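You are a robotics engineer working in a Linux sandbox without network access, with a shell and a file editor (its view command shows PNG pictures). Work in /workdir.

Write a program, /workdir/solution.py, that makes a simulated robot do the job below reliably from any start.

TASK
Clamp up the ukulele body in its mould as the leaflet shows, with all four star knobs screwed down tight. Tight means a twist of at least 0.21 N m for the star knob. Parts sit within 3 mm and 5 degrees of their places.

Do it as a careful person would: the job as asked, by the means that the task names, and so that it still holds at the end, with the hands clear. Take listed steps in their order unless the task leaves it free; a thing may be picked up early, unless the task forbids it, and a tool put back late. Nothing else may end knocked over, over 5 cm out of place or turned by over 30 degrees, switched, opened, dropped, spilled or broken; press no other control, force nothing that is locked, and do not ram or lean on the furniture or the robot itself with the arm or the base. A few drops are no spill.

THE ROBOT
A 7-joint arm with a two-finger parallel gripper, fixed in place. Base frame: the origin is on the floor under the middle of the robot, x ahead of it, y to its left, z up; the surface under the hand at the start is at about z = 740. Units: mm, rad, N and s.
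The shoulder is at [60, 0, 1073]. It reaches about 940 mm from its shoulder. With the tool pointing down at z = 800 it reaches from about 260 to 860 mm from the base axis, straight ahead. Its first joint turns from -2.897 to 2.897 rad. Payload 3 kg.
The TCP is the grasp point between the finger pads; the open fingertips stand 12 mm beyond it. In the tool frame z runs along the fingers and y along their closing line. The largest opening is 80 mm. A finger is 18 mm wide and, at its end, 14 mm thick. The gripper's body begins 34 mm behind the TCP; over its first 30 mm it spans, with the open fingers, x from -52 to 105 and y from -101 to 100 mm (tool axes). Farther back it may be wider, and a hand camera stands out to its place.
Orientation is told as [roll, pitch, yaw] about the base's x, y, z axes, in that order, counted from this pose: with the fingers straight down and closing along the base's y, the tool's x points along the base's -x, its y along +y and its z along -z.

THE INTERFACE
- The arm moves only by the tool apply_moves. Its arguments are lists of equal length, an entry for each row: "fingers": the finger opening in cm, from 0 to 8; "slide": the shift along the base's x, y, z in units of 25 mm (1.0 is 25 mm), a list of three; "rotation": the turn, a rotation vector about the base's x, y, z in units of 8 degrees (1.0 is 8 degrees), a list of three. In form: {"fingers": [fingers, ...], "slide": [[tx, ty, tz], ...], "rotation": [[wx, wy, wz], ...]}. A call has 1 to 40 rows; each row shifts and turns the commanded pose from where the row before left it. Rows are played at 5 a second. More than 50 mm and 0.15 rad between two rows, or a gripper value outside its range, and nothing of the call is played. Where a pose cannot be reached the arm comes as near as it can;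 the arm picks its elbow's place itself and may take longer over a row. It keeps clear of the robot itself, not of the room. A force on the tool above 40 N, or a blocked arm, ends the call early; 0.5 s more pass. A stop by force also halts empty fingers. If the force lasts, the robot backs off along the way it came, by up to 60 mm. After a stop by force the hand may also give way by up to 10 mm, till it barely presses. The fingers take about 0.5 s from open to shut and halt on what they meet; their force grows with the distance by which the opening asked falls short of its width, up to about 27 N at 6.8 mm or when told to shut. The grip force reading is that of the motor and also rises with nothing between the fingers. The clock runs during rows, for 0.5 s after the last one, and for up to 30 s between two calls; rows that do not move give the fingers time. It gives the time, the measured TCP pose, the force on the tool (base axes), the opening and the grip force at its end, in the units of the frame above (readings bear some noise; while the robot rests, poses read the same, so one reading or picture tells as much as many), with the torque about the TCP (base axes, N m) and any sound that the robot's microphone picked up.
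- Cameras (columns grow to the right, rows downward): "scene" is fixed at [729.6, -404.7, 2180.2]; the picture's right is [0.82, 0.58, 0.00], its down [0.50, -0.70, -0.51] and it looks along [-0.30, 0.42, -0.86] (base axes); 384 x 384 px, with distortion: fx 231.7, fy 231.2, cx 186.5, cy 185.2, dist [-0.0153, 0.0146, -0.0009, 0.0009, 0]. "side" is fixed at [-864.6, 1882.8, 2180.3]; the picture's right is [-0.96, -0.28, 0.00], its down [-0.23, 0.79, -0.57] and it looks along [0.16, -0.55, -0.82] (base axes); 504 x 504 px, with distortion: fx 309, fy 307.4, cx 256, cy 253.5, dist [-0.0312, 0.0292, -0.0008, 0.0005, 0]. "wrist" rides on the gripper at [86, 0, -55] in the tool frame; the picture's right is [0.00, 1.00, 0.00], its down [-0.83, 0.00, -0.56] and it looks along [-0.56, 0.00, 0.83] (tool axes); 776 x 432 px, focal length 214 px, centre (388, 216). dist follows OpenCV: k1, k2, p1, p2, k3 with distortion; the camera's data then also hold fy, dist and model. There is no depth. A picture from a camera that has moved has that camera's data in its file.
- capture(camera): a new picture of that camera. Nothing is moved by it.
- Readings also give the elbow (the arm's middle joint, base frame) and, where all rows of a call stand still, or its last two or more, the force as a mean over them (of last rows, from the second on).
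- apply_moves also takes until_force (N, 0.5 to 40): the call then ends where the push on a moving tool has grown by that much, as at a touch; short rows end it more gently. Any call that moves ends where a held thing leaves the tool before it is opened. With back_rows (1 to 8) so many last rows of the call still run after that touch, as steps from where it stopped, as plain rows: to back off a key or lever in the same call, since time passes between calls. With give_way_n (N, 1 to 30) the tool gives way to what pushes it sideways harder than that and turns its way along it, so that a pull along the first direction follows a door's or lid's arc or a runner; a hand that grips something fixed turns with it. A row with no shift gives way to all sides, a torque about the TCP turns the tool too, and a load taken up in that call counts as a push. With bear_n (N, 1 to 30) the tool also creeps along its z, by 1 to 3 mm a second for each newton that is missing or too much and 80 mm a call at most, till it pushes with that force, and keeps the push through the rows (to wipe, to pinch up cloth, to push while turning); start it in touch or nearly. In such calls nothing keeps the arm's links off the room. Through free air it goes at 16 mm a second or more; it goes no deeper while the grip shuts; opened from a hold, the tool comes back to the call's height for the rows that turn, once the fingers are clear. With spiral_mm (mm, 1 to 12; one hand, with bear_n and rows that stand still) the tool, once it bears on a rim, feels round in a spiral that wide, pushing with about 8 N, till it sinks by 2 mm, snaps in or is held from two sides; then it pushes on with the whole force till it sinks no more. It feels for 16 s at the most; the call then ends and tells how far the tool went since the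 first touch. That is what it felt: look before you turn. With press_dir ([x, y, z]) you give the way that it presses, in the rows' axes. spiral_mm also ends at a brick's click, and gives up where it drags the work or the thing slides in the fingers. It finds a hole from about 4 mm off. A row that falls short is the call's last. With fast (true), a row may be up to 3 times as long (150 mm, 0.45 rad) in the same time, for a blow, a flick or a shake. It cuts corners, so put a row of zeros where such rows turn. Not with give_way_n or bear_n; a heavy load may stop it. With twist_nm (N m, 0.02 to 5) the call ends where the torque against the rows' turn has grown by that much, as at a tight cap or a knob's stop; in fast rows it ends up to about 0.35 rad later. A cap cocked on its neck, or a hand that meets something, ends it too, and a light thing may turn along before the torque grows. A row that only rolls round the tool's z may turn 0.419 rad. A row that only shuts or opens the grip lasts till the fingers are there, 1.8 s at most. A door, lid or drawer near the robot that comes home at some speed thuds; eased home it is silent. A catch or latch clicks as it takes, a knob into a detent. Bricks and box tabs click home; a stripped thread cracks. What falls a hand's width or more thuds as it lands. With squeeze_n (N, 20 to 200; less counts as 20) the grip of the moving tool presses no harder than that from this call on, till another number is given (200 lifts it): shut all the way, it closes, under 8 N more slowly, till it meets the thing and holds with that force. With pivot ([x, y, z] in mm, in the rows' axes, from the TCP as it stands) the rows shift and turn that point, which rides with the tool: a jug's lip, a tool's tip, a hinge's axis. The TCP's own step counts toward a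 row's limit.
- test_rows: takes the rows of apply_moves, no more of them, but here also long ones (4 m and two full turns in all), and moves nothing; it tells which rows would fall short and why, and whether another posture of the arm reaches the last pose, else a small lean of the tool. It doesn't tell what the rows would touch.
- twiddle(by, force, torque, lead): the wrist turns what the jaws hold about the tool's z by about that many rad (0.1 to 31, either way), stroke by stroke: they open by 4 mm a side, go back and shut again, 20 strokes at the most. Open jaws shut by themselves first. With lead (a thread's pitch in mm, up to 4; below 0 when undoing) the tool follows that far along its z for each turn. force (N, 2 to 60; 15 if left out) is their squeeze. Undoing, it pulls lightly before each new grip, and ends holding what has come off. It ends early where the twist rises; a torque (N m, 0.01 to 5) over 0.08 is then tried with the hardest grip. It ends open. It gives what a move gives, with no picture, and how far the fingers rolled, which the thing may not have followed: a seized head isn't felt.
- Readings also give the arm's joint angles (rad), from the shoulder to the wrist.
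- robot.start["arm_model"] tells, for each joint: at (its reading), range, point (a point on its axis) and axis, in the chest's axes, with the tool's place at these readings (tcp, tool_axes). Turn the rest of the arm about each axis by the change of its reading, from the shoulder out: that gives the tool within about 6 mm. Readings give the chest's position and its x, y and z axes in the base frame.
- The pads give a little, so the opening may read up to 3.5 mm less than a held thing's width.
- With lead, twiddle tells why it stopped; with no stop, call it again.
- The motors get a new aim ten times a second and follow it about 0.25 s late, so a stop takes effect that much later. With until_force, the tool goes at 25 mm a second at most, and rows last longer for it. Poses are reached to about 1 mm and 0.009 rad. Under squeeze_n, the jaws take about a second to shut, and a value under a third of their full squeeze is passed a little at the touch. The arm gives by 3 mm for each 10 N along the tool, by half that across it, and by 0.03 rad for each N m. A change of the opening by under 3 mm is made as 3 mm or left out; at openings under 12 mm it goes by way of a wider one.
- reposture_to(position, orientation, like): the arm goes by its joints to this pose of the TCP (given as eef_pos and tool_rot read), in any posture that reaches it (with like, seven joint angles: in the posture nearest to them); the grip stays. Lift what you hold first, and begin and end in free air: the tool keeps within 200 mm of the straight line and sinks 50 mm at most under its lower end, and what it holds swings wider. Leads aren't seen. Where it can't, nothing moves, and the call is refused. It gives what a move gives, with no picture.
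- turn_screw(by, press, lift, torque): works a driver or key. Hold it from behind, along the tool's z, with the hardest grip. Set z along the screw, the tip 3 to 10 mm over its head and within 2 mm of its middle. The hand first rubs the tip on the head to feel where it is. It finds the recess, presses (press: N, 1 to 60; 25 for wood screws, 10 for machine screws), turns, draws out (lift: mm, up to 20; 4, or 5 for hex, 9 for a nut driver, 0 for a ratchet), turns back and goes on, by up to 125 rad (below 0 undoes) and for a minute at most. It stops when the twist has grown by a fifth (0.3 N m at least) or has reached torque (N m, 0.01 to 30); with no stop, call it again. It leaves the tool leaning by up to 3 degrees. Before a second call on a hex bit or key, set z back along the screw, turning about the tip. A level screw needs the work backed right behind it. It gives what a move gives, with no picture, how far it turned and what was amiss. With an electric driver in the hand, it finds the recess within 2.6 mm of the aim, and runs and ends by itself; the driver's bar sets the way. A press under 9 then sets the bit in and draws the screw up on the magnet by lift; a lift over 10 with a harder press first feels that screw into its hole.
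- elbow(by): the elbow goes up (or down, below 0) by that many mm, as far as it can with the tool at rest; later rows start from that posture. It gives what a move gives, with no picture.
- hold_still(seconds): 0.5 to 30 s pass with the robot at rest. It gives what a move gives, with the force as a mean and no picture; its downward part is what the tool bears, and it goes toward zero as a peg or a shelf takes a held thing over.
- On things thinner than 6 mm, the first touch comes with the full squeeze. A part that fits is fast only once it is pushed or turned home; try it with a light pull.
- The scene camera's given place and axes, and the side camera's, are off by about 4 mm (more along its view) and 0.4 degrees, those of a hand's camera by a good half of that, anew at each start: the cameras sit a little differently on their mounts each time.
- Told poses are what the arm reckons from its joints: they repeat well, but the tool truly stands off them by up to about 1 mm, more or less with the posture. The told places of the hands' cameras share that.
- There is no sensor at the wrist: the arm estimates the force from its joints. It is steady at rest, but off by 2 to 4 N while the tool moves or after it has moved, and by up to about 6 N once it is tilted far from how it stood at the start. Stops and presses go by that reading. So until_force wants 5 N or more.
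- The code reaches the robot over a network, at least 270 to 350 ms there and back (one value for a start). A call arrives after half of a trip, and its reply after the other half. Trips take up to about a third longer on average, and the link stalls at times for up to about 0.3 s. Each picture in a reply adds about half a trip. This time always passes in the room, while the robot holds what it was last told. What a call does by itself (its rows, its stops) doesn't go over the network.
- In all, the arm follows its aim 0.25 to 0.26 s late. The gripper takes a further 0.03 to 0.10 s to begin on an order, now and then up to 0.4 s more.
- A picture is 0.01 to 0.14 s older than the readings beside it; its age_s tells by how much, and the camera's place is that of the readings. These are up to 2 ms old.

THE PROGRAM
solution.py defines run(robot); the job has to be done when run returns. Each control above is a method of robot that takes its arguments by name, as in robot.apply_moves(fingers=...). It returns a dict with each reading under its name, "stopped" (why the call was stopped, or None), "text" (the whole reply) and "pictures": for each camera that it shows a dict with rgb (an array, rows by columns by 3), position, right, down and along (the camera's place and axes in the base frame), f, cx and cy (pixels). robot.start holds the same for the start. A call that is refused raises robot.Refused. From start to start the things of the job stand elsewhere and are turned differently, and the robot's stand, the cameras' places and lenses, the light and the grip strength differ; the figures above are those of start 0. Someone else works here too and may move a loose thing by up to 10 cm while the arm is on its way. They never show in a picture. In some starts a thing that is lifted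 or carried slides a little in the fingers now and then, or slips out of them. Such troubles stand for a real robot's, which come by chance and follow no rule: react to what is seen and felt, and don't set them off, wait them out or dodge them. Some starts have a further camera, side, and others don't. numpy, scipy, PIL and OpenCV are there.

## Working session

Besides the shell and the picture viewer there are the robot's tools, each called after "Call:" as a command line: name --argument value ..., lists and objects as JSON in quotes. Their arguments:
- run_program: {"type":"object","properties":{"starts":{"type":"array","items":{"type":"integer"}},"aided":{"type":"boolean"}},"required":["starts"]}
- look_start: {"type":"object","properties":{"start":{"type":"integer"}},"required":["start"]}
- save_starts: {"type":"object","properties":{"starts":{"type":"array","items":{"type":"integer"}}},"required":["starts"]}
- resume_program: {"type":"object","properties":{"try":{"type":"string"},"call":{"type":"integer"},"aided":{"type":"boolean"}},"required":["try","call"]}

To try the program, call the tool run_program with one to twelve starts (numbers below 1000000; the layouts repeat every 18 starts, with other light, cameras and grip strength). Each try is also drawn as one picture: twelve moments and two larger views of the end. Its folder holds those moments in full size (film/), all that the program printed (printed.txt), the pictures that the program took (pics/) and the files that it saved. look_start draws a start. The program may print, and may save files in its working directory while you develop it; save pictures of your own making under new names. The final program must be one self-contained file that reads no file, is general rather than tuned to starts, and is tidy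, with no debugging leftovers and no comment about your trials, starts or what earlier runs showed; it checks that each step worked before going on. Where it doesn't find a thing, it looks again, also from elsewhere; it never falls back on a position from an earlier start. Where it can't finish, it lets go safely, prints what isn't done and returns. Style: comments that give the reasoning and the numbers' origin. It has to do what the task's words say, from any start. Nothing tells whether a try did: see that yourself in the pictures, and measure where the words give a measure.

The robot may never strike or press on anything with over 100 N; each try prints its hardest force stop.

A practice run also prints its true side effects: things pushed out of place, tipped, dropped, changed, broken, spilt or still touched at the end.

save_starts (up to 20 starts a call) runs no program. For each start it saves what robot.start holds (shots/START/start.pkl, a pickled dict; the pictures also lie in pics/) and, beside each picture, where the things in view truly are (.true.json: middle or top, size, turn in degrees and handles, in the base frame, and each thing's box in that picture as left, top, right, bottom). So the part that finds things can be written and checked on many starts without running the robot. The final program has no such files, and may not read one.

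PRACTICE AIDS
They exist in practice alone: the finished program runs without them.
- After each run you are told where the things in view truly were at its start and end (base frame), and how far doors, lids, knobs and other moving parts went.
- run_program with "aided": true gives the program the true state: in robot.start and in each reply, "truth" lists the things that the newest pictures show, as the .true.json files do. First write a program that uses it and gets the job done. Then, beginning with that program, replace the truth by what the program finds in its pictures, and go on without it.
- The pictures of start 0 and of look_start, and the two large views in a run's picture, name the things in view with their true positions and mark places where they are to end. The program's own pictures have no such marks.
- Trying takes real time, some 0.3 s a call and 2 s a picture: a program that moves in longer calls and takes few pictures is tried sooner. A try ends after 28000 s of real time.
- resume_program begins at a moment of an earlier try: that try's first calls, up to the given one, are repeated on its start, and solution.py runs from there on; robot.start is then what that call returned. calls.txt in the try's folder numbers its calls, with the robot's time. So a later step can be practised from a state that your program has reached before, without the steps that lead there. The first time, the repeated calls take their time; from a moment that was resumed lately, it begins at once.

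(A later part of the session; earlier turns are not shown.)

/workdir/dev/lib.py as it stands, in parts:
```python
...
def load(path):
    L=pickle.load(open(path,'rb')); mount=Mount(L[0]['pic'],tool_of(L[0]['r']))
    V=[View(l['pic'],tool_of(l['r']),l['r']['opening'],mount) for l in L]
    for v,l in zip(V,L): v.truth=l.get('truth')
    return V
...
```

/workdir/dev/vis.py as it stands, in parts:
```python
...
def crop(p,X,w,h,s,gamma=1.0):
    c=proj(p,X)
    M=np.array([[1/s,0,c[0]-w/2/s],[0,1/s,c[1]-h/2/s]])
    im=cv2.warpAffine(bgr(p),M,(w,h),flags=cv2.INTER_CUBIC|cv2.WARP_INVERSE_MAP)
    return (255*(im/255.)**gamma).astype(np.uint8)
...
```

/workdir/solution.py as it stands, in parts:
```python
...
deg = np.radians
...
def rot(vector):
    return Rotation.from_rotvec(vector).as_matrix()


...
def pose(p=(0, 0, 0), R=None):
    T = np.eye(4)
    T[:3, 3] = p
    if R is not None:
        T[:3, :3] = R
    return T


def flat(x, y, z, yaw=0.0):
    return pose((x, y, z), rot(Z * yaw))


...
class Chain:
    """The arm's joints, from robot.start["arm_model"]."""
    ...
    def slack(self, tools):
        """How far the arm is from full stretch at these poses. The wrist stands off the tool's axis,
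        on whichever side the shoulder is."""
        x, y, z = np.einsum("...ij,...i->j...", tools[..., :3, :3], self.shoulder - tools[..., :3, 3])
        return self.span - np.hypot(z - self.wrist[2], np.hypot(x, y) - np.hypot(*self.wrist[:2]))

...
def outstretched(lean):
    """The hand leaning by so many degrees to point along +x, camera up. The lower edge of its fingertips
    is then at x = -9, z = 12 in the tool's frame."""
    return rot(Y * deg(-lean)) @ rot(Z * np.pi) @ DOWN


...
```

Call:
run_program --starts '[264,265,266,267,268,269,270,271,272,273,274,275]'

```text
start 264: the program ran to its end; ended at 2321 s after 1096 calls; force stops 0; side effects: none; picture: runs/063_start264/film.png
truly, at the start (base frame, mm): bent side middle [427.0, -372.0, 778.0], turned 180.0 degrees; bent side middle [427.0, -258.0, 778.0], turned -180.0 degrees; neck block middle [590.0, -294.0, 778.0], turned -102.0 degrees; tail block middle [680.0, -428.0, 765.0], turned -91.0 degrees; waist spreader middle [658.0, -340.0, 765.0], turned 27.0 degrees; medium brace middle [575.0, -458.0, 766.0], turned -90.0 degrees; short brace middle [575.0, -375.0, 766.0], turned 0.0 degrees; long brace middle [395.0, -458.0, 766.0], turned -90.0 degrees; soundboard middle [460.0, 238.0, 768.0], turned 0.0 degrees; clamp bar middle [585.0, -30.0, 787.0], turned 0.0 degrees; clamp bar middle [637.0, -30.0, 787.0], turned 0.0 degrees; thick washer middle [370.0, 352.0, 764.0], turned -90.0 degrees; thick washer middle [440.0, 352.0, 764.0], turned -90.0 degrees; thick washer middle [510.0, 352.0, 764.0], turned -90.0 degrees; thick washer middle [580.0, 352.0, 764.0], turned -90.0 degrees; star knob middle [291.0, 448.0, 749.0], turned -76.0 degrees
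truly, at the end (base frame, mm): bent side middle [470.0, -30.0, 787.0], turned -90.0 degrees; bent side middle [385.0, -30.0, 787.0], turned -90.0 degrees; neck block middle [427.0, -131.0, 787.0], turned -91.0 degrees; tail block middle [428.0, 75.0, 787.0], turned -88.0 degrees; waist spreader middle [428.0, -56.0, 774.0], turned 90.0 degrees; medium brace middle [427.0, -110.0, 806.0], turned -90.0 degrees; soundboard middle [428.0, -30.0, 813.0], turned -90.0 degrees; clamp bar middle [429.0, 27.0, 822.0], turned -91.0 degrees; clamp bar middle [427.0, -103.0, 822.0], turned -90.0 degrees; thick washer middle [530.0, 25.0, 831.0], turned 112.0 degrees; star knob middle [530.0, -104.0, 842.0], turned -23.0 degrees; star knob middle [324.0, -103.0, 842.0], turned -96.0 degrees; star knob middle [531.0, 26.0, 842.0], turned -25.0 degrees; star knob middle [325.0, 27.0, 842.0], turned -157.0 degrees; body mould middle [428.0, -30.0, 800.0], turned -90.0 degrees; mould workboard middle [475.0, -30.0, 759.0], turned -90.0 degrees
The body is clamped up in its mould, and all four star knobs are tight.

start 265: the program ran to its end; ended at 1961 s after 997 calls; force stops 0; side effects: none; picture: runs/063_start265/film.png
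truly, at the start (base frame, mm): bent side middle [627.0, -322.0, 778.0], turned 180.0 degrees; bent side middle [627.0, -208.0, 778.0], turned 180.0 degrees; neck block middle [785.0, -226.0, 778.0], turned -68.0 degrees; tail block middle [850.0, -128.0, 778.0], turned 120.0 degrees; waist spreader middle [894.0, -300.0, 749.0], turned -99.0 degrees; medium brace middle [775.0, -408.0, 766.0], turned -90.0 degrees; short brace middle [775.0, -325.0, 766.0], turned 0.0 degrees; long brace middle [595.0, -408.0, 766.0], turned -90.0 degrees; soundboard middle [660.0, 288.0, 768.0], turned 0.0 degrees; clamp bar middle [785.0, 20.0, 787.0], turned 0.0 degrees; clamp bar middle [837.0, 20.0, 787.0], turned 0.0 degrees; thick washer middle [570.0, 402.0, 764.0], turned -90.0 degrees; thick washer middle [640.0, 402.0, 764.0], turned -90.0 degrees; thick washer middle [710.0, 402.0, 764.0], turned -90.0 degrees; thick washer middle [780.0, 402.0, 764.0], turned -90.0 degrees; star knob middle [489.0, 501.0, 749.0], turned -85.0 degrees
truly, at the end (base frame, mm): bent side middle [670.0, 20.0, 787.0], turned -90.0 degrees; bent side middle [586.0, 19.0, 787.0], turned -90.0 degrees; neck block middle [628.0, -81.0, 787.0], turned -89.0 degrees; tail block middle [628.0, 123.0, 787.0], turned -90.0 degrees; waist spreader middle [628.0, -7.0, 774.0], turned 90.0 degrees; medium brace middle [629.0, -61.0, 806.0], turned -90.0 degrees; short brace middle [628.0, 12.0, 806.0], turned -90.0 degrees; long brace middle [628.0, 75.0, 806.0], turned -90.0 degrees; soundboard middle [628.0, 20.0, 813.0], turned -90.0 degrees; clamp bar middle [628.0, 75.0, 822.0], turned -90.0 degrees; clamp bar middle [629.0, -54.0, 822.0], turned -90.0 degrees; thick washer middle [730.0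, 75.0, 832.0], turned -180.0 degrees; thick washer middle [525.0, 75.0, 832.0], turned 179.0 degrees; thick washer middle [525.0, -55.0, 832.0], turned -134.0 degrees; star knob middle [525.0, 75.0, 843.0], turned 142.0 degrees; star knob middle [731.0, -55.0, 843.0], turned 17.0 degrees
Trying again: the star knob isn't where it was.
The body is clamped up in its mould, and all four star knobs are tight.

start 266: the program ran to its end; ended at 1860 s after 923 calls; force stops 0; side effects: none; picture: runs/063_start266/film.png
truly, at the start (base frame, mm): bent side middle [527.0, -272.0, 778.0], turned -180.0 degrees; bent side middle [527.0, -157.0, 778.0], turned -180.0 degrees; neck block middle [680.0, -115.0, 778.0], turned -67.0 degrees; tail block middle [800.0, -242.0, 747.0], turned 174.0 degrees; waist spreader middle [720.0, -275.0, 765.0], turned 0.0 degrees; medium brace middle [675.0, -358.0, 766.0], turned -90.0 degrees; short brace middle [675.0, -275.0, 766.0], turned 0.0 degrees; long brace middle [495.0, -358.0, 766.0], turned -90.0 degrees; soundboard middle [560.0, 338.0, 768.0], turned 0.0 degrees; clamp bar middle [685.0, 70.0, 787.0], turned 0.0 degrees; clamp bar middle [737.0, 70.0, 787.0], turned 0.0 degrees; thick washer middle [470.0, 452.0, 764.0], turned -90.0 degrees; thick washer middle [540.0, 452.0, 764.0], turned -90.0 degrees; thick washer middle [610.0, 452.0, 764.0], turned -90.0 degrees; thick washer middle [680.0, 452.0, 764.0], turned -90.0 degrees; star knob middle [469.0, 550.0, 749.0], turned -85.0 degrees
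truly, at the end (base frame, mm): bent side middle [571.0, 70.0, 787.0], turned -90.0 degrees; bent side middle [486.0, 69.0, 787.0], turned -90.0 degrees; neck block middle [529.0, -31.0, 787.0], turned -90.0 degrees; tail block middle [529.0, 174.0, 787.0], turned -90.0 degrees; waist spreader middle [529.0, 43.0, 774.0], turned -90.0 degrees; long brace middle [529.0, 124.0, 806.0], turned -90.0 degrees; soundboard middle [529.0, 70.0, 813.0], turned -90.0 degrees; clamp bar middle [529.0, 125.0, 822.0], turned -90.0 degrees; clamp bar middle [529.0, -4.0, 822.0], turned -90.0 degrees; thick washer middle [631.0, 127.0, 832.0], turned -136.0 degrees; thick washer middle [426.0, -5.0, 832.0], turned -136.0 degrees; star knob middle [632.0, -4.0, 843.0], turned 115.0 degrees; star knob middle [426.0, -5.0, 843.0], turned -175.0 degrees; star knob middle [631.0, 126.0, 843.0], turned 120.0 degrees; body mould middle [528.0, 70.0, 800.0], turned -90.0 degrees; mould workboard middle [575.0, 70.0, 759.0], turned -90.0 degrees
truly, parts that move: care kit box right side turns from 90 (shut) to 0 (open) degrees: 0 at the start, 0 to 0 on the way, 0 at the end; care kit box right front ear turns from 90 (shut) to 0 (open) degrees: -0 at the start, -0 to -0 on the way, -0 at the end
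The body is clamped up in its mould, and all four star knobs are tight.

start 267: the program ran to its end; ended at 1725 s after 908 calls; force stops 0; side effects: none; picture: runs/063_start267/film.png
truly, at the start (base frame, mm): bent side middle [636.0, 109.0, 778.0], turned -135.0 degrees; bent side middle [555.0, 190.0, 778.0], turned -135.0 degrees; neck block middle [770.0, 347.0, 765.0], turned -113.0 degrees; tail block middle [690.0, 378.0, 778.0], turned 98.0 degrees; waist spreader middle [804.0, 251.0, 765.0], turned -166.0 degrees; medium brace middle [801.0, 153.0, 766.0], turned -45.0 degrees; short brace middle [742.0, 212.0, 766.0], turned 45.0 degrees; long brace middle [674.0, 26.0, 766.0], turned -45.0 degrees; soundboard middle [228.0, 564.0, 768.0], turned 45.0 degrees; clamp bar middle [506.0, 463.0, 787.0], turned 45.0 degrees; clamp bar middle [542.0, 500.0, 787.0], turned 45.0 degrees; star knob middle [-2.0, 561.0, 762.0], turned -64.0 degrees; star knob middle [70.0, 670.0, 762.0], turned 9.0 degrees; star knob middle [117.0, 711.0, 762.0], turned -2.0 degrees; star knob middle [193.0, 819.0, 752.0], turned 99.0 degrees; body mould middle [395.0, 352.0, 800.0], turned -45.0 degrees
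truly, at the end (base frame, mm): bent side middle [425.0, 383.0, 787.0], turned -45.0 degrees; bent side middle [365.0, 323.0, 787.0], turned -45.0 degrees; neck block middle [467.0, 282.0, 787.0], turned -44.0 degrees; tail block middle [322.0, 427.0, 787.0], turned 135.0 degrees; waist spreader middle [414.0, 335.0, 774.0], turned 135.0 degrees; medium brace middle [452.0, 297.0, 806.0], turned -45.0 degrees; short brace middle [401.0, 347.0, 806.0], turned -45.0 degrees; long brace middle [356.0, 392.0, 806.0], turned -45.0 degrees; soundboard middle [395.0, 353.0, 813.0], turned -45.0 degrees; clamp bar middle [357.0, 393.0, 822.0], turned -45.0 degrees; clamp bar middle [448.0, 300.0, 822.0], turned -45.0 degrees; thick washer middle [428.0, 465.0, 832.0], turned -136.0 degrees; thick washer middle [374.0, 228.0, 832.0], turned -158.0 degrees; star knob middle [283.0, 320.0, 842.0], turned 98.0 degrees; star knob middle [429.0, 465.0, 843.0], turned -98.0 degrees; star knob middle [520.0, 373.0, 843.0], turned -34.0 degrees
The body is clamped up in its mould, and all four star knobs are tight.

start 268: the program ran to its end; ended at 2016 s after 971 calls; force stops 0; side effects: none; picture: runs/063_start268/film.png
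truly, at the start (base frame, mm): bent side middle [477.0, -272.0, 778.0], turned -180.0 degrees; bent side middle [477.0, -158.0, 778.0], turned -180.0 degrees; neck block middle [637.0, -133.0, 778.0], turned 67.0 degrees; tail block middle [732.0, -325.0, 765.0], turned 101.0 degrees; waist spreader middle [707.0, -122.0, 765.0], turned 155.0 degrees; medium brace middle [625.0, -358.0, 766.0], turned -90.0 degrees; short brace middle [625.0, -275.0, 766.0], turned 0.0 degrees; long brace middle [445.0, -358.0, 766.0], turned -90.0 degrees; soundboard middle [510.0, 338.0, 768.0], turned 0.0 degrees; clamp bar middle [635.0, 70.0, 787.0], turned 0.0 degrees; clamp bar middle [687.0, 70.0, 787.0], turned 0.0 degrees; thick washer middle [420.0, 452.0, 764.0], turned -90.0 degrees; thick washer middle [490.0, 452.0, 764.0], turned -90.0 degrees; thick washer middle [560.0, 452.0, 764.0], turned -90.0 degrees; thick washer middle [630.0, 452.0, 764.0], turned -90.0 degrees; star knob middle [347.0, 459.0, 762.0], turned 61.0 degrees
truly, at the end (base frame, mm): bent side middle [520.0, 70.0, 787.0], turned -90.0 degrees; bent side middle [436.0, 69.0, 787.0], turned -90.0 degrees; neck block middle [478.0, -31.0, 787.0], turned 89.0 degrees; tail block middle [479.0, 174.0, 787.0], turned 90.0 degrees; waist spreader middle [478.0, 43.0, 774.0], turned 90.0 degrees; long brace middle [478.0, 124.0, 806.0], turned -90.0 degrees; soundboard middle [479.0, 69.0, 813.0], turned -90.0 degrees; clamp bar middle [479.0, 125.0, 822.0], turned -90.0 degrees; clamp bar middle [478.0, -5.0, 822.0], turned -90.0 degrees; thick washer middle [581.0, 125.0, 831.0], turned -135.0 degrees; thick washer middle [375.0, -5.0, 831.0], turned -137.0 degrees; star knob middle [581.0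, -5.0, 843.0], turned -61.0 degrees; star knob middle [375.0, -4.0, 842.0], turned 60.0 degrees; star knob middle [375.0, 126.0, 842.0], turned 40.0 degrees; star knob middle [581.0, 125.0, 842.0], turned 70.0 degrees; body mould middle [478.0, 70.0, 800.0], turned -90.0 degrees
truly, parts that move: care kit box right side turns from 90 (shut) to 0 (open) degrees: 0 at the start, 0 to 0 on the way, 0 at the end
Trying again: the waist spreader isn't where it was.
The body is clamped up in its mould, and all four star knobs are tight.

start 269: the program ran to its end; ended at 2203 s after 1030 calls; force stops 0; side effects: none; picture: runs/063_start269/film.png
truly, at the start (base frame, mm): bent side middle [477.0, -222.0, 778.0], turned 180.0 degrees; bent side middle [477.0, -108.0, 778.0], turned 180.0 degrees; neck block middle [741.0, -261.0, 765.0], turned -102.0 degrees; tail block middle [741.0, -154.0, 765.0], turned 143.0 degrees; waist spreader middle [658.0, -85.0, 765.0], turned -177.0 degrees; medium brace middle [625.0, -308.0, 766.0], turned -90.0 degrees; short brace middle [625.0, -225.0, 766.0], turned 0.0 degrees; long brace middle [445.0, -308.0, 766.0], turned -90.0 degrees; soundboard middle [510.0, 388.0, 768.0], turned 0.0 degrees; clamp bar middle [635.0, 120.0, 787.0], turned 0.0 degrees; clamp bar middle [687.0, 120.0, 787.0], turned 0.0 degrees; thick washer middle [420.0, 502.0, 764.0], turned -90.0 degrees; thick washer middle [490.0, 502.0, 764.0], turned -90.0 degrees; thick washer middle [560.0, 502.0, 764.0], turned -90.0 degrees; thick washer middle [630.0, 502.0, 764.0], turned -90.0 degrees; star knob middle [473.0, 591.0, 753.0], turned -12.0 degrees
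truly, at the end (base frame, mm): bent side middle [521.0, 120.0, 787.0], turned -90.0 degrees; bent side middle [436.0, 120.0, 787.0], turned -90.0 degrees; neck block middle [478.0, 20.0, 787.0], turned -90.0 degrees; tail block middle [478.0, 225.0, 787.0], turned -89.0 degrees; waist spreader middle [479.0, 94.0, 774.0], turned 90.0 degrees; long brace middle [478.0, 174.0, 806.0], turned -90.0 degrees; soundboard middle [478.0, 120.0, 813.0], turned -90.0 degrees; clamp bar middle [479.0, 176.0, 822.0], turned -90.0 degrees; clamp bar middle [479.0, 46.0, 822.0], turned -90.0 degrees; thick washer middle [581.0, 176.0, 832.0], turned 90.0 degrees; thick washer middle [376.0, 46.0, 832.0], turned -110.0 degrees; star knob middle [375.0, 46.0, 843.0], turned 143.0 degrees; star knob middle [581.0, 46.0, 843.0], turned 127.0 degrees; star knob middle [581.0, 176.0, 843.0], turned -56.0 degrees; star knob middle [375.0, 176.0, 843.0], turned -42.0 degrees; body mould middle [478.0, 120.0, 800.0], turned -90.0 degrees
Trying again: a part slipped from the fingers.
The body is clamped up in its mould, and all four star knobs are tight.

start 270: the program ran to its end; ended at 2683 s after 1337 calls; force stops 1, the hardest at 40 N; side effects: none; picture: runs/063_start270/film.png
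truly, at the start (base frame, mm): bent side middle [427.0, -322.0, 778.0], turned 180.0 degrees; bent side middle [427.0, -208.0, 778.0], turned 180.0 degrees; neck block middle [712.0, -249.0, 751.0], turned -167.0 degrees; tail block middle [705.0, -140.0, 747.0], turned -85.0 degrees; waist spreader middle [692.0, -382.0, 749.0], turned -101.0 degrees; medium brace middle [575.0, -408.0, 766.0], turned -90.0 degrees; short brace middle [575.0, -325.0, 766.0], turned 0.0 degrees; long brace middle [395.0, -408.0, 766.0], turned -90.0 degrees; soundboard middle [460.0, 288.0, 768.0], turned 0.0 degrees; clamp bar middle [585.0, 20.0, 787.0], turned 0.0 degrees; clamp bar middle [637.0, 20.0, 787.0], turned 0.0 degrees; thick washer middle [370.0, 402.0, 764.0], turned -90.0 degrees; thick washer middle [440.0, 402.0, 764.0], turned -90.0 degrees; thick washer middle [510.0, 402.0, 764.0], turned -90.0 degrees; thick washer middle [580.0, 402.0, 764.0], turned -90.0 degrees; star knob middle [292.0, 440.0, 762.0], turned 130.0 degrees
truly, at the end (base frame, mm): bent side middle [469.0, 20.0, 787.0], turned -90.0 degrees; bent side middle [385.0, 20.0, 787.0], turned -90.0 degrees; neck block middle [426.0, -80.0, 787.0], turned 90.0 degrees; waist spreader middle [427.0, -7.0, 774.0], turned 90.0 degrees; soundboard middle [427.0, 20.0, 813.0], turned -91.0 degrees; clamp bar middle [428.0, 76.0, 822.0], turned -91.0 degrees; clamp bar middle [427.0, -54.0, 822.0], turned -90.0 degrees; thick washer middle [530.0, 75.0, 832.0], turned -120.0 degrees; thick washer middle [323.0, -53.0, 832.0], turned -121.0 degrees; star knob middle [324.0, 77.0, 843.0], turned 59.0 degrees; star knob middle [323.0, -53.0, 843.0], turned 119.0 degrees; star knob middle [529.0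, -55.0, 843.0], turned 108.0 degrees; star knob middle [530.0, 75.0, 843.0], turned -1.0 degrees; body mould middle [427.0, 20.0, 800.0], turned -90.0 degrees; mould workboard middle [475.0, 20.0, 759.0], turned -90.0 degrees; mould leaflet middle [835.0, 94.0, 873.0], turned -100.0 degrees
Trying again: the neck block isn't where it was.
Trying again: a part slipped from the fingers.
The body is clamped up in its mould, and all four star knobs are tight.

start 271: the program ran to its end; ended at 1894 s after 929 calls; force stops 0; side effects: none; picture: runs/063_start271/film.png
truly, at the start (base frame, mm): bent side middle [565.0, 109.0, 778.0], turned -135.0 degrees; bent side middle [484.0, 190.0, 778.0], turned -135.0 degrees; neck block middle [612.0, 376.0, 778.0], turned -139.0 degrees; tail block middle [745.0, 305.0, 747.0], turned -64.0 degrees; waist spreader middle [652.0, 283.0, 765.0], turned 32.0 degrees; medium brace middle [730.0, 153.0, 766.0], turned -45.0 degrees; short brace middle [672.0, 212.0, 766.0], turned 45.0 degrees; long brace middle [603.0, 26.0, 766.0], turned -45.0 degrees; soundboard middle [157.0, 564.0, 768.0], turned 45.0 degrees; clamp bar middle [435.0, 463.0, 787.0], turned 45.0 degrees; clamp bar middle [472.0, 500.0, 787.0], turned 45.0 degrees; thick washer middle [13.0, 581.0, 764.0], turned -45.0 degrees; thick washer middle [62.0, 631.0, 764.0], turned -45.0 degrees; thick washer middle [112.0, 680.0, 764.0], turned -45.0 degrees; thick washer middle [161.0, 730.0, 764.0], turned -45.0 degrees; star knob middle [-79.0, 631.0, 753.0], turned 56.0 degrees
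truly, at the end (base frame, mm): bent side middle [354.0, 382.0, 787.0], turned -45.0 degrees; bent side middle [294.0, 321.0, 787.0], turned -45.0 degrees; neck block middle [395.0, 280.0, 787.0], turned -45.0 degrees; waist spreader middle [344.0, 333.0, 774.0], turned -45.0 degrees; soundboard middle [324.0, 351.0, 813.0], turned -45.0 degrees; clamp bar middle [286.0, 391.0, 822.0], turned -45.0 degrees; clamp bar middle [377.0, 300.0, 822.0], turned -45.0 degrees; thick washer middle [358.0, 463.0, 832.0], turned -105.0 degrees; thick washer middle [304.0, 227.0, 832.0], turned -115.0 degrees; star knob middle [449.0, 372.0, 843.0], turned 103.0 degrees; star knob middle [357.0, 464.0, 843.0], turned 156.0 degrees; star knob middle [304.0, 226.0, 843.0], turned 26.0 degrees; star knob middle [212.0, 318.0, 843.0], turned -85.0 degrees; body mould middle [324.0, 351.0, 800.0], turned -45.0 degrees; mould workboard middle [357.0, 385.0, 759.0], turned -45.0 degrees; mould leaflet middle [583.0, 636.0, 873.0], turned -44.0 degrees
Trying again: a part slipped from the fingers.
The body is clamped up in its mould, and all four star knobs are tight.

start 272: the program ran to its end; ended at 805 s after 313 calls; force stops 0; side effects: none; picture: runs/063_start272/film.png
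truly, at the start (base frame, mm): bent side middle [671.0, 74.0, 778.0], turned -135.0 degrees; bent side middle [590.0, 155.0, 778.0], turned -135.0 degrees; neck block middle [720.0, 284.0, 778.0], turned -101.0 degrees; tail block middle [829.0, 294.0, 765.0], turned 146.0 degrees; waist spreader middle [882.0, 234.0, 749.0], turned 31.0 degrees; medium brace middle [837.0, 118.0, 766.0], turned -45.0 degrees; short brace middle [778.0, 177.0, 766.0], turned 45.0 degrees; long brace middle [709.0, -9.0, 766.0], turned -45.0 degrees; soundboard middle [263.0, 529.0, 768.0], turned 45.0 degrees; clamp bar middle [541.0, 428.0, 787.0], turned 45.0 degrees; clamp bar middle [578.0, 465.0, 787.0], turned 45.0 degrees; thick washer middle [119.0, 546.0, 764.0], turned -45.0 degrees; thick washer middle [168.0, 595.0, 764.0], turned -45.0 degrees; thick washer middle [218.0, 645.0, 764.0], turned -45.0 degrees; thick washer middle [267.0, 694.0, 764.0], turned -45.0 degrees; star knob middle [86.0, 520.0, 762.0], turned 158.0 degrees
truly, at the end (base frame, mm): bent side middle [460.0, 347.0, 787.0], turned -45.0 degrees; bent side middle [400.0, 287.0, 787.0], turned -45.0 degrees; neck block middle [501.0, 246.0, 787.0], turned -45.0 degrees; tail block middle [356.0, 391.0, 787.0], turned -45.0 degrees; waist spreader middle [945.0, 254.0, 749.0], turned -125.0 degrees; medium brace middle [837.0, 118.0, 766.0], turned -45.0 degrees; short brace middle [778.0, 177.0, 766.0], turned 45.0 degrees; long brace middle [709.0, -9.0, 766.0], turned -45.0 degrees; soundboard middle [263.0, 529.0, 768.0], turned 45.0 degrees; clamp bar middle [541.0, 428.0, 787.0], turned 45.0 degrees; clamp bar middle [578.0, 465.0, 787.0], turned 45.0 degrees; teal t-shirt middle [1053.0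, 19.0, 772.0], its own corners (two of the hem, then the upper outer ends) [[1000.0, -40.0, 741.0], [1045.0, 17.0, 741.0], [1157.0, -15.0, 741.0], [960.0, 35.0, 741.0]], the middle of its top edge [1128.0, 63.0, 745.0], 20% lying open; mould leaflet middle [692.0, 576.0, 873.0], turned -47.0 degrees
truly, parts that move: care kit box right side turns from 90 (shut) to 0 (open) degrees: 0 at the start, 0 to 0 on the way, 0 at the end
Trying again: the waist spreader isn't where it was.
Trying again: can't get a grip on the waist spreader.
Trying again: can't get a grip on the waist spreader.
Trying again: can't get a grip on the waist spreader.
Trying again: can't get a grip on the waist spreader.
Trying again: can't get a grip on the waist spreader.
Trying again: can't get a grip on the waist spreader.
Trying again: can't get a grip on the waist spreader.
Trying again: can't get a grip on the waist spreader.
Trying again: can't get a grip on the waist spreader.
Trying again: can't get a grip on the waist spreader.
Trying again: can't get a grip on the waist spreader.
Trying again: can't get a grip on the waist spreader.
Trying again: can't get a grip on the waist spreader.
Trying again: can't get a grip on the waist spreader.
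Trying again: can't get a grip on the waist spreader.
Trying again: can't get a grip on the waist spreader.
Trying again: can't get a grip on the waist spreader.
Trying again: can't get a grip on the waist spreader.
Trying again: can't get a grip on the waist spreader.
Not finished: the waist spreader can't be got into its seat. Still to do: fit the waist spreader, fit the long brace, fit the short brace, fit the medium brace, fit the soundboard, fit the clamp bar, fit the clamp bar, fit the washer, fit the washer, fit the washer, fit the washer, fit the star knob, fit the star knob, fit the star knob, fit the star knob, tighten the star knobs.

start 273: the program ran to its end; ended at 2262 s after 1111 calls; force stops 1, the hardest at 40 N; side effects: none; picture: runs/063_start273/film.png
truly, at the start (base frame, mm): bent side middle [427.0, -272.0, 778.0], turned 180.0 degrees; bent side middle [427.0, -158.0, 778.0], turned 180.0 degrees; neck block middle [619.0, -172.0, 778.0], turned 18.0 degrees; tail block middle [707.0, -181.0, 747.0], turned 43.0 degrees; waist spreader middle [656.0, -278.0, 765.0], turned -34.0 degrees; medium brace middle [575.0, -358.0, 766.0], turned -90.0 degrees; short brace middle [575.0, -275.0, 766.0], turned 0.0 degrees; long brace middle [395.0, -358.0, 766.0], turned -90.0 degrees; soundboard middle [460.0, 338.0, 768.0], turned 0.0 degrees; clamp bar middle [585.0, 70.0, 787.0], turned 0.0 degrees; clamp bar middle [637.0, 70.0, 787.0], turned 0.0 degrees; thick washer middle [510.0, 452.0, 764.0], turned -90.0 degrees; thick washer middle [580.0, 452.0, 764.0], turned -90.0 degrees; star knob middle [422.0, 525.0, 762.0], turned -37.0 degrees; star knob middle [475.0, 502.0, 762.0], turned -90.0 degrees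; star knob middle [563.0, 593.0, 749.0], turned 107.0 degrees
truly, at the end (base frame, mm): bent side middle [470.0, 71.0, 787.0], turned -90.0 degrees; bent side middle [386.0, 71.0, 787.0], turned -90.0 degrees; neck block middle [428.0, -30.0, 787.0], turned 90.0 degrees; tail block middle [428.0, 175.0, 787.0], turned -90.0 degrees; waist spreader middle [428.0, 44.0, 774.0], turned -90.0 degrees; long brace middle [428.0, 126.0, 806.0], turned -90.0 degrees; soundboard middle [428.0, 71.0, 813.0], turned -90.0 degrees; clamp bar middle [428.0, 126.0, 822.0], turned -91.0 degrees; clamp bar middle [428.0, -4.0, 822.0], turned -90.0 degrees; thick washer middle [530.0, 126.0, 832.0], turned 90.0 degrees; thick washer middle [324.0, -3.0, 832.0], turned -135.0 degrees; star knob middle [324.0, -3.0, 843.0], turned 1.0 degrees; star knob middle [531.0, 126.0, 843.0], turned 147.0 degrees; star knob middle [530.0, -4.0, 843.0], turned 116.0 degrees; body mould middle [428.0, 70.0, 800.0], turned -90.0 degrees; mould workboard middle [475.0, 70.0, 759.0], turned -90.0 degrees
The body is clamped up in its mould, and all four star knobs are tight.

start 274: the program ran to its end; ended at 1864 s after 937 calls; force stops 0; side effects: none; picture: runs/063_start274/film.png
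truly, at the start (base frame, mm): bent side middle [577.0, -322.0, 778.0], turned -180.0 degrees; bent side middle [577.0, -208.0, 778.0], turned -180.0 degrees; neck block middle [839.0, -258.0, 765.0], turned -161.0 degrees; tail block middle [831.0, -329.0, 765.0], turned 160.0 degrees; waist spreader middle [776.0, -295.0, 765.0], turned 11.0 degrees; medium brace middle [725.0, -408.0, 766.0], turned -90.0 degrees; short brace middle [725.0, -325.0, 766.0], turned 0.0 degrees; long brace middle [545.0, -408.0, 766.0], turned -90.0 degrees; soundboard middle [610.0, 288.0, 768.0], turned 0.0 degrees; clamp bar middle [735.0, 20.0, 787.0], turned 0.0 degrees; clamp bar middle [787.0, 20.0, 787.0], turned 0.0 degrees; thick washer middle [520.0, 402.0, 764.0], turned -90.0 degrees; thick washer middle [590.0, 402.0, 764.0], turned -90.0 degrees; thick washer middle [660.0, 402.0, 764.0], turned -90.0 degrees; thick washer middle [730.0, 402.0, 764.0], turned -90.0 degrees; star knob middle [506.0, 450.0, 762.0], turned -84.0 degrees
truly, at the end (base frame, mm): bent side middle [621.0, 20.0, 787.0], turned -90.0 degrees; bent side middle [536.0, 20.0, 787.0], turned -90.0 degrees; neck block middle [579.0, -81.0, 787.0], turned -90.0 degrees; tail block middle [579.0, 124.0, 787.0], turned 90.0 degrees; waist spreader middle [579.0, -7.0, 774.0], turned -91.0 degrees; medium brace middle [578.0, -60.0, 806.0], turned -90.0 degrees; short brace middle [579.0, 11.0, 806.0], turned -90.0 degrees; long brace middle [579.0, 74.0, 806.0], turned -90.0 degrees; soundboard middle [579.0, 20.0, 813.0], turned -90.0 degrees; clamp bar middle [579.0, 75.0, 822.0], turned -90.0 degrees; clamp bar middle [579.0, -55.0, 822.0], turned -90.0 degrees; thick washer middle [682.0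, 75.0, 832.0], turned -101.0 degrees; thick washer middle [476.0, 75.0, 832.0], turned -124.0 degrees; star knob middle [682.0, 75.0, 843.0], turned -88.0 degrees; star knob middle [476.0, -54.0, 842.0], turned 175.0 degrees; star knob middle [682.0, -55.0, 843.0], turned -85.0 degrees
Trying again: the bent side isn't where it was.
The body is clamped up in its mould, and all four star knobs are tight.

start 275: the program ran to its end; ended at 2044 s after 984 calls; force stops 0; side effects: none; picture: runs/063_start275/film.png
truly, at the start (base frame, mm): bent side middle [601.0, 74.0, 778.0], turned -135.0 degrees; bent side middle [519.0, 155.0, 778.0], turned -135.0 degrees; neck block middle [647.0, 343.0, 778.0], turned 142.0 degrees; tail block middle [809.0, 247.0, 747.0], turned 126.0 degrees; waist spreader middle [749.0, 294.0, 760.0], turned 159.0 degrees; medium brace middle [766.0, 118.0, 766.0], turned -45.0 degrees; short brace middle [707.0, 177.0, 766.0], turned 45.0 degrees; long brace middle [639.0, -9.0, 766.0], turned -45.0 degrees; soundboard middle [192.0, 529.0, 768.0], turned 45.0 degrees; clamp bar middle [470.0, 428.0, 787.0], turned 45.0 degrees; clamp bar middle [507.0, 465.0, 787.0], turned 45.0 degrees; thick washer middle [197.0, 694.0, 764.0], turned -45.0 degrees; star knob middle [-47.0, 594.0, 753.0], turned 43.0 degrees; star knob middle [37.0, 606.0, 762.0], turned -45.0 degrees; star knob middle [-75.0, 560.0, 749.0], turned 171.0 degrees; star knob middle [117.0, 694.0, 762.0], turned 69.0 degrees
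truly, at the end (base frame, mm): bent side middle [391.0, 346.0, 787.0], turned -45.0 degrees; bent side middle [330.0, 286.0, 787.0], turned -45.0 degrees; neck block middle [431.0, 245.0, 787.0], turned 135.0 degrees; tail block middle [287.0, 391.0, 787.0], turned -45.0 degrees; waist spreader middle [379.0, 297.0, 774.0], turned 135.0 degrees; medium brace middle [417.0, 260.0, 806.0], turned -45.0 degrees; short brace middle [366.0, 311.0, 806.0], turned -45.0 degrees; long brace middle [322.0, 355.0, 806.0], turned -45.0 degrees; soundboard middle [360.0, 316.0, 813.0], turned -45.0 degrees; clamp bar middle [321.0, 356.0, 822.0], turned -45.0 degrees; clamp bar middle [413.0, 265.0, 822.0], turned -45.0 degrees; thick washer middle [393.0, 429.0, 832.0], turned 156.0 degrees; thick washer middle [339.0, 191.0, 832.0], turned 159.0 degrees; star knob middle [485.0, 337.0, 843.0], turned -75.0 degrees; star knob middle [248.0, 283.0, 843.0], turned 129.0 degrees; star knob middle [394.0, 429.0, 843.0], turned -12.0 degrees
Trying again: a part slipped from the fingers.
Trying again: a part slipped from the fingers.
The body is clamped up in its mould, and all four star knobs are tight.
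```

```bash
cd /workdir; cmp solution.py /tmp/solution_062.py && echo same; python3 - <<'E'
from PIL import Image, ImageDraw
import glob,os
rs=[s for s in range(264,276)]
W=Image.new('RGB',(1680,1260))
for i,s in enumerate(rs):
    im=Image.open(f'runs/063_start{s}/film.png').convert('RGB').crop((760,660,1180,975)).resize((560,420)).crop((0,40,560,355))
    ImageDraw.Draw(im).text((5,5),str(s),fill=(255,0,0)); W.paste(im,(560*(i%3),315*(i//3)))
W.save('/tmp/end2.png')
f=sorted(glob.glob('runs/063_start272/pics/*_wrist.png'),key=lambda x:int(os.path.basename(x).split('_')[0]))
print([os.path.basename(x)[:3] for x in f])
E
cut -c1-60 runs/063_start272/calls.txt | sed -n 135,175p | tr '\n' ';'
```

```text
same
['000', '004', '008', '012', '016', '020', '024', '028', '032', '035', '039', '043', '047', '051', '055', '059', '063', '066', '070', '074', '082', '086', '093', '097', '105', '111', '117', '120', '128', '133', '138', '142', '150', '154', '159', '163', '168', '171', '175', '178', '182', '185', '189', '192', '195', '199', '202', '205', '209', '212', '215', '219', '222', '225', '229', '232', '235', '238', '242', '245', '248', '252', '255', '258', '261', '265', '268', '271', '274', '278', '281', '284', '287', '290', '294', '297', '300', '303', '307', '310', '313', '316', '319', '325', '328', '331', '334', '337', '341', '344', '347', '350', '353']
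135 339.1 s hold_still;136 339.4 s capture;137 342.1 s apply_moves;138 345.1 s reposture_to;139 346.6 s apply_moves;140 347.9 s hold_still;141 348.2 s capture;142 351.2 s apply_moves;143 352.5 s hold_still;144 352.8 s capture;145 356.8 s apply_moves;146 358.1 s hold_still;147 358.4 s capture;148 372.1 s apply_moves;149 373.4 s hold_still;150 373.8 s capture;151 376.5 s apply_moves;152 377.9 s hold_still;153 378.2 s capture;154 381.4 s apply_moves;155 382.7 s hold_still;156 383.0 s capture;157 396.3 s apply_moves;158 397.6 s hold_still;159 397.9 s capture;160 400.7 s apply_moves;161 402.0 s hold_still;162 402.3 s capture;163 405.5 s apply_moves;164 406.8 s hold_still;165 407.1 s capture;166 420.9 s apply_moves;167 422.3 s hold_still;168 422.6 s capture;169 425.0 s apply_moves;170 426.4 s hold_still;171 426.7 s capture;172 429.9 s apply_moves;173 431.2 s hold_still;174 431.5 s capture;175 445.2 s apply_moves;
```

View /tmp/end2.png

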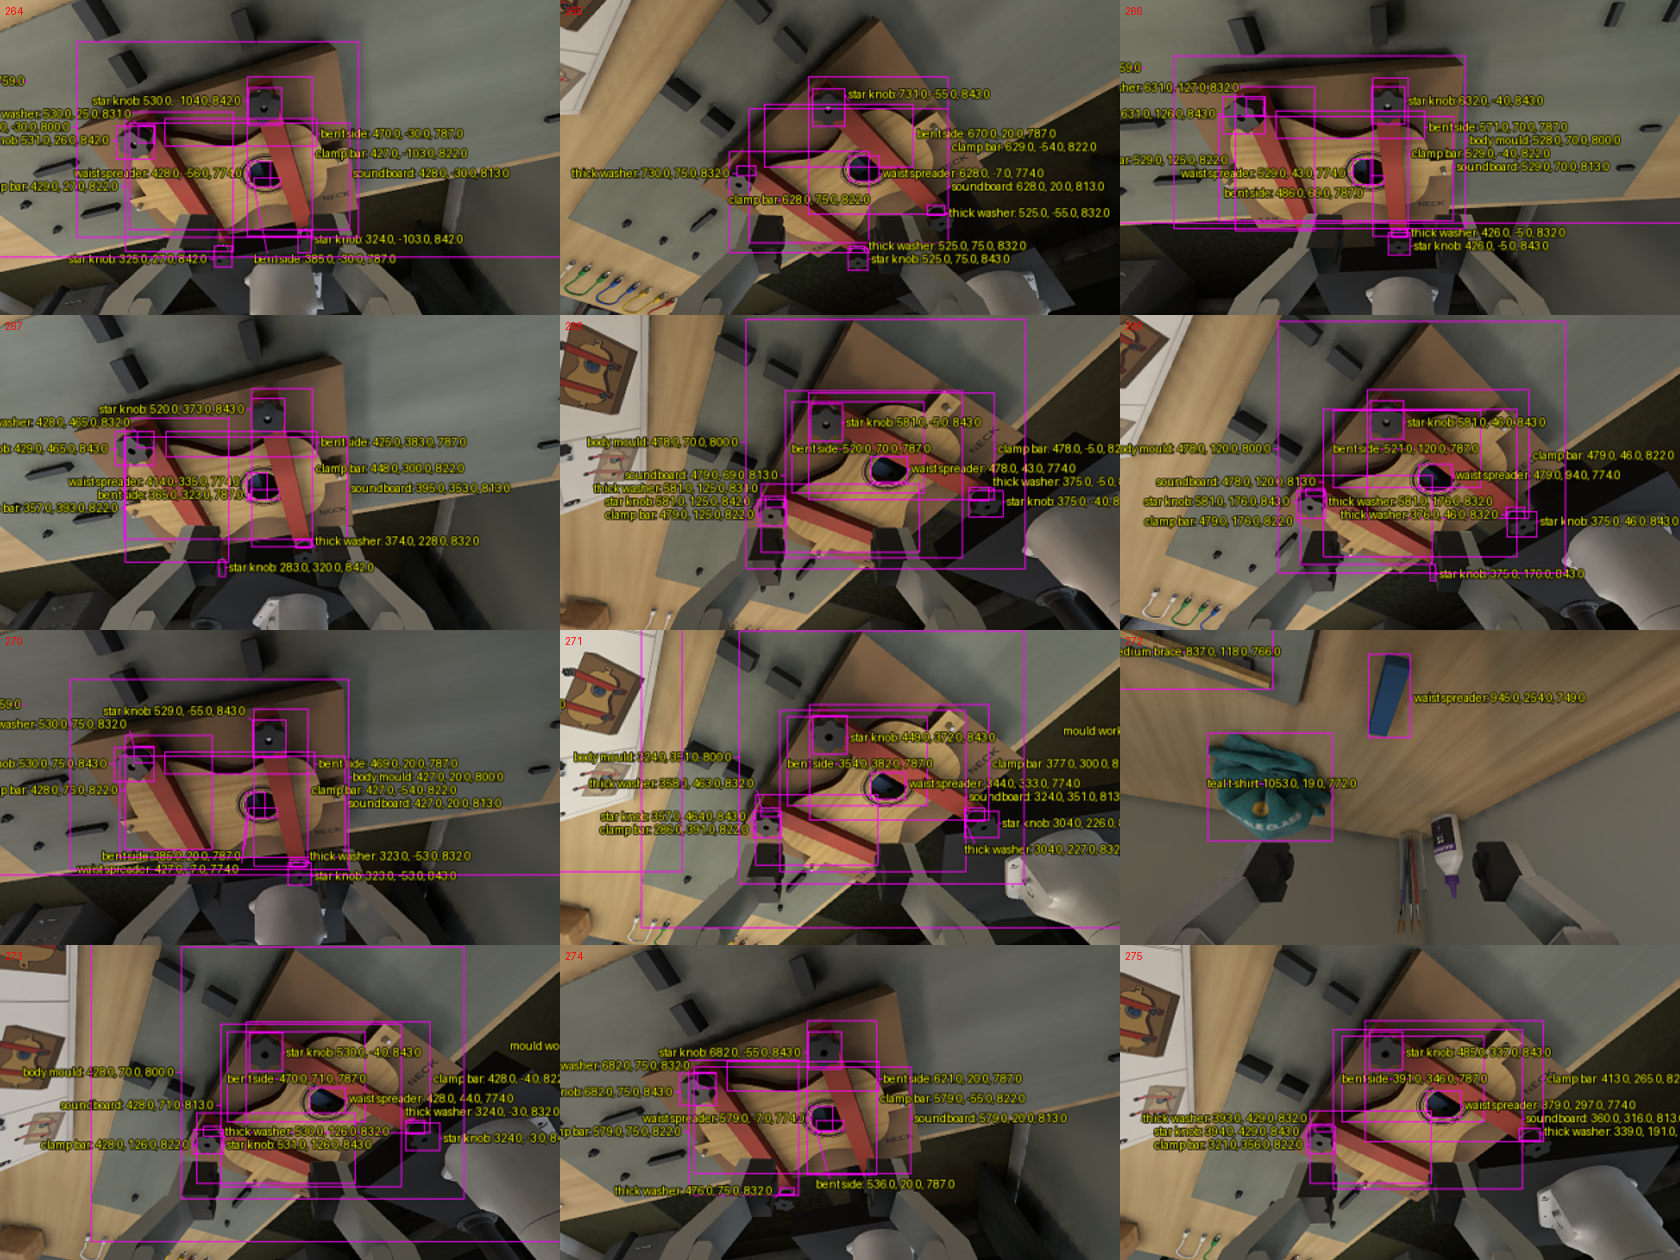

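```bash
cd /workdir; cat > dev/t79.py <<'E'
exec(open('/workdir/dev/lib.py').read())
c=Chain(pickle.load(open('shots/%d/start.pkl'%(272%18),'rb')))
mid=np.array([945,254,758.]); d=rot(Z*deg(55))@X
for name,p in (('start middle',np.array([882,234,758.])),('middle',mid),('near end',mid-42*d)):
    b=np.arctan2(p[1],p[0]-c.shoulder[0])
    print(name,round(np.linalg.norm(p-c.shoulder)),[round(float(c.slack(flat(*p,b)@pose(R=outstretched(l))@pose((9,0,-12))))) for l in (30,38,46,55)])
E
python3 dev/t79.py; cat runs/06[23]_*/printed.txt | grep -c slipped; grep -l slipped runs/06[23]_*/printed.txt | wc -l; cmp solution.py runs/063_start275/solution.py && echo "solution.py is the build that was run"
```

```text
start middle 911 [23, 34, 40, 40]
middle 973 [-42, -29, -22, -22]
near end 943 [-10, 2, 8, 9]
11
9
solution.py is the build that was run
```

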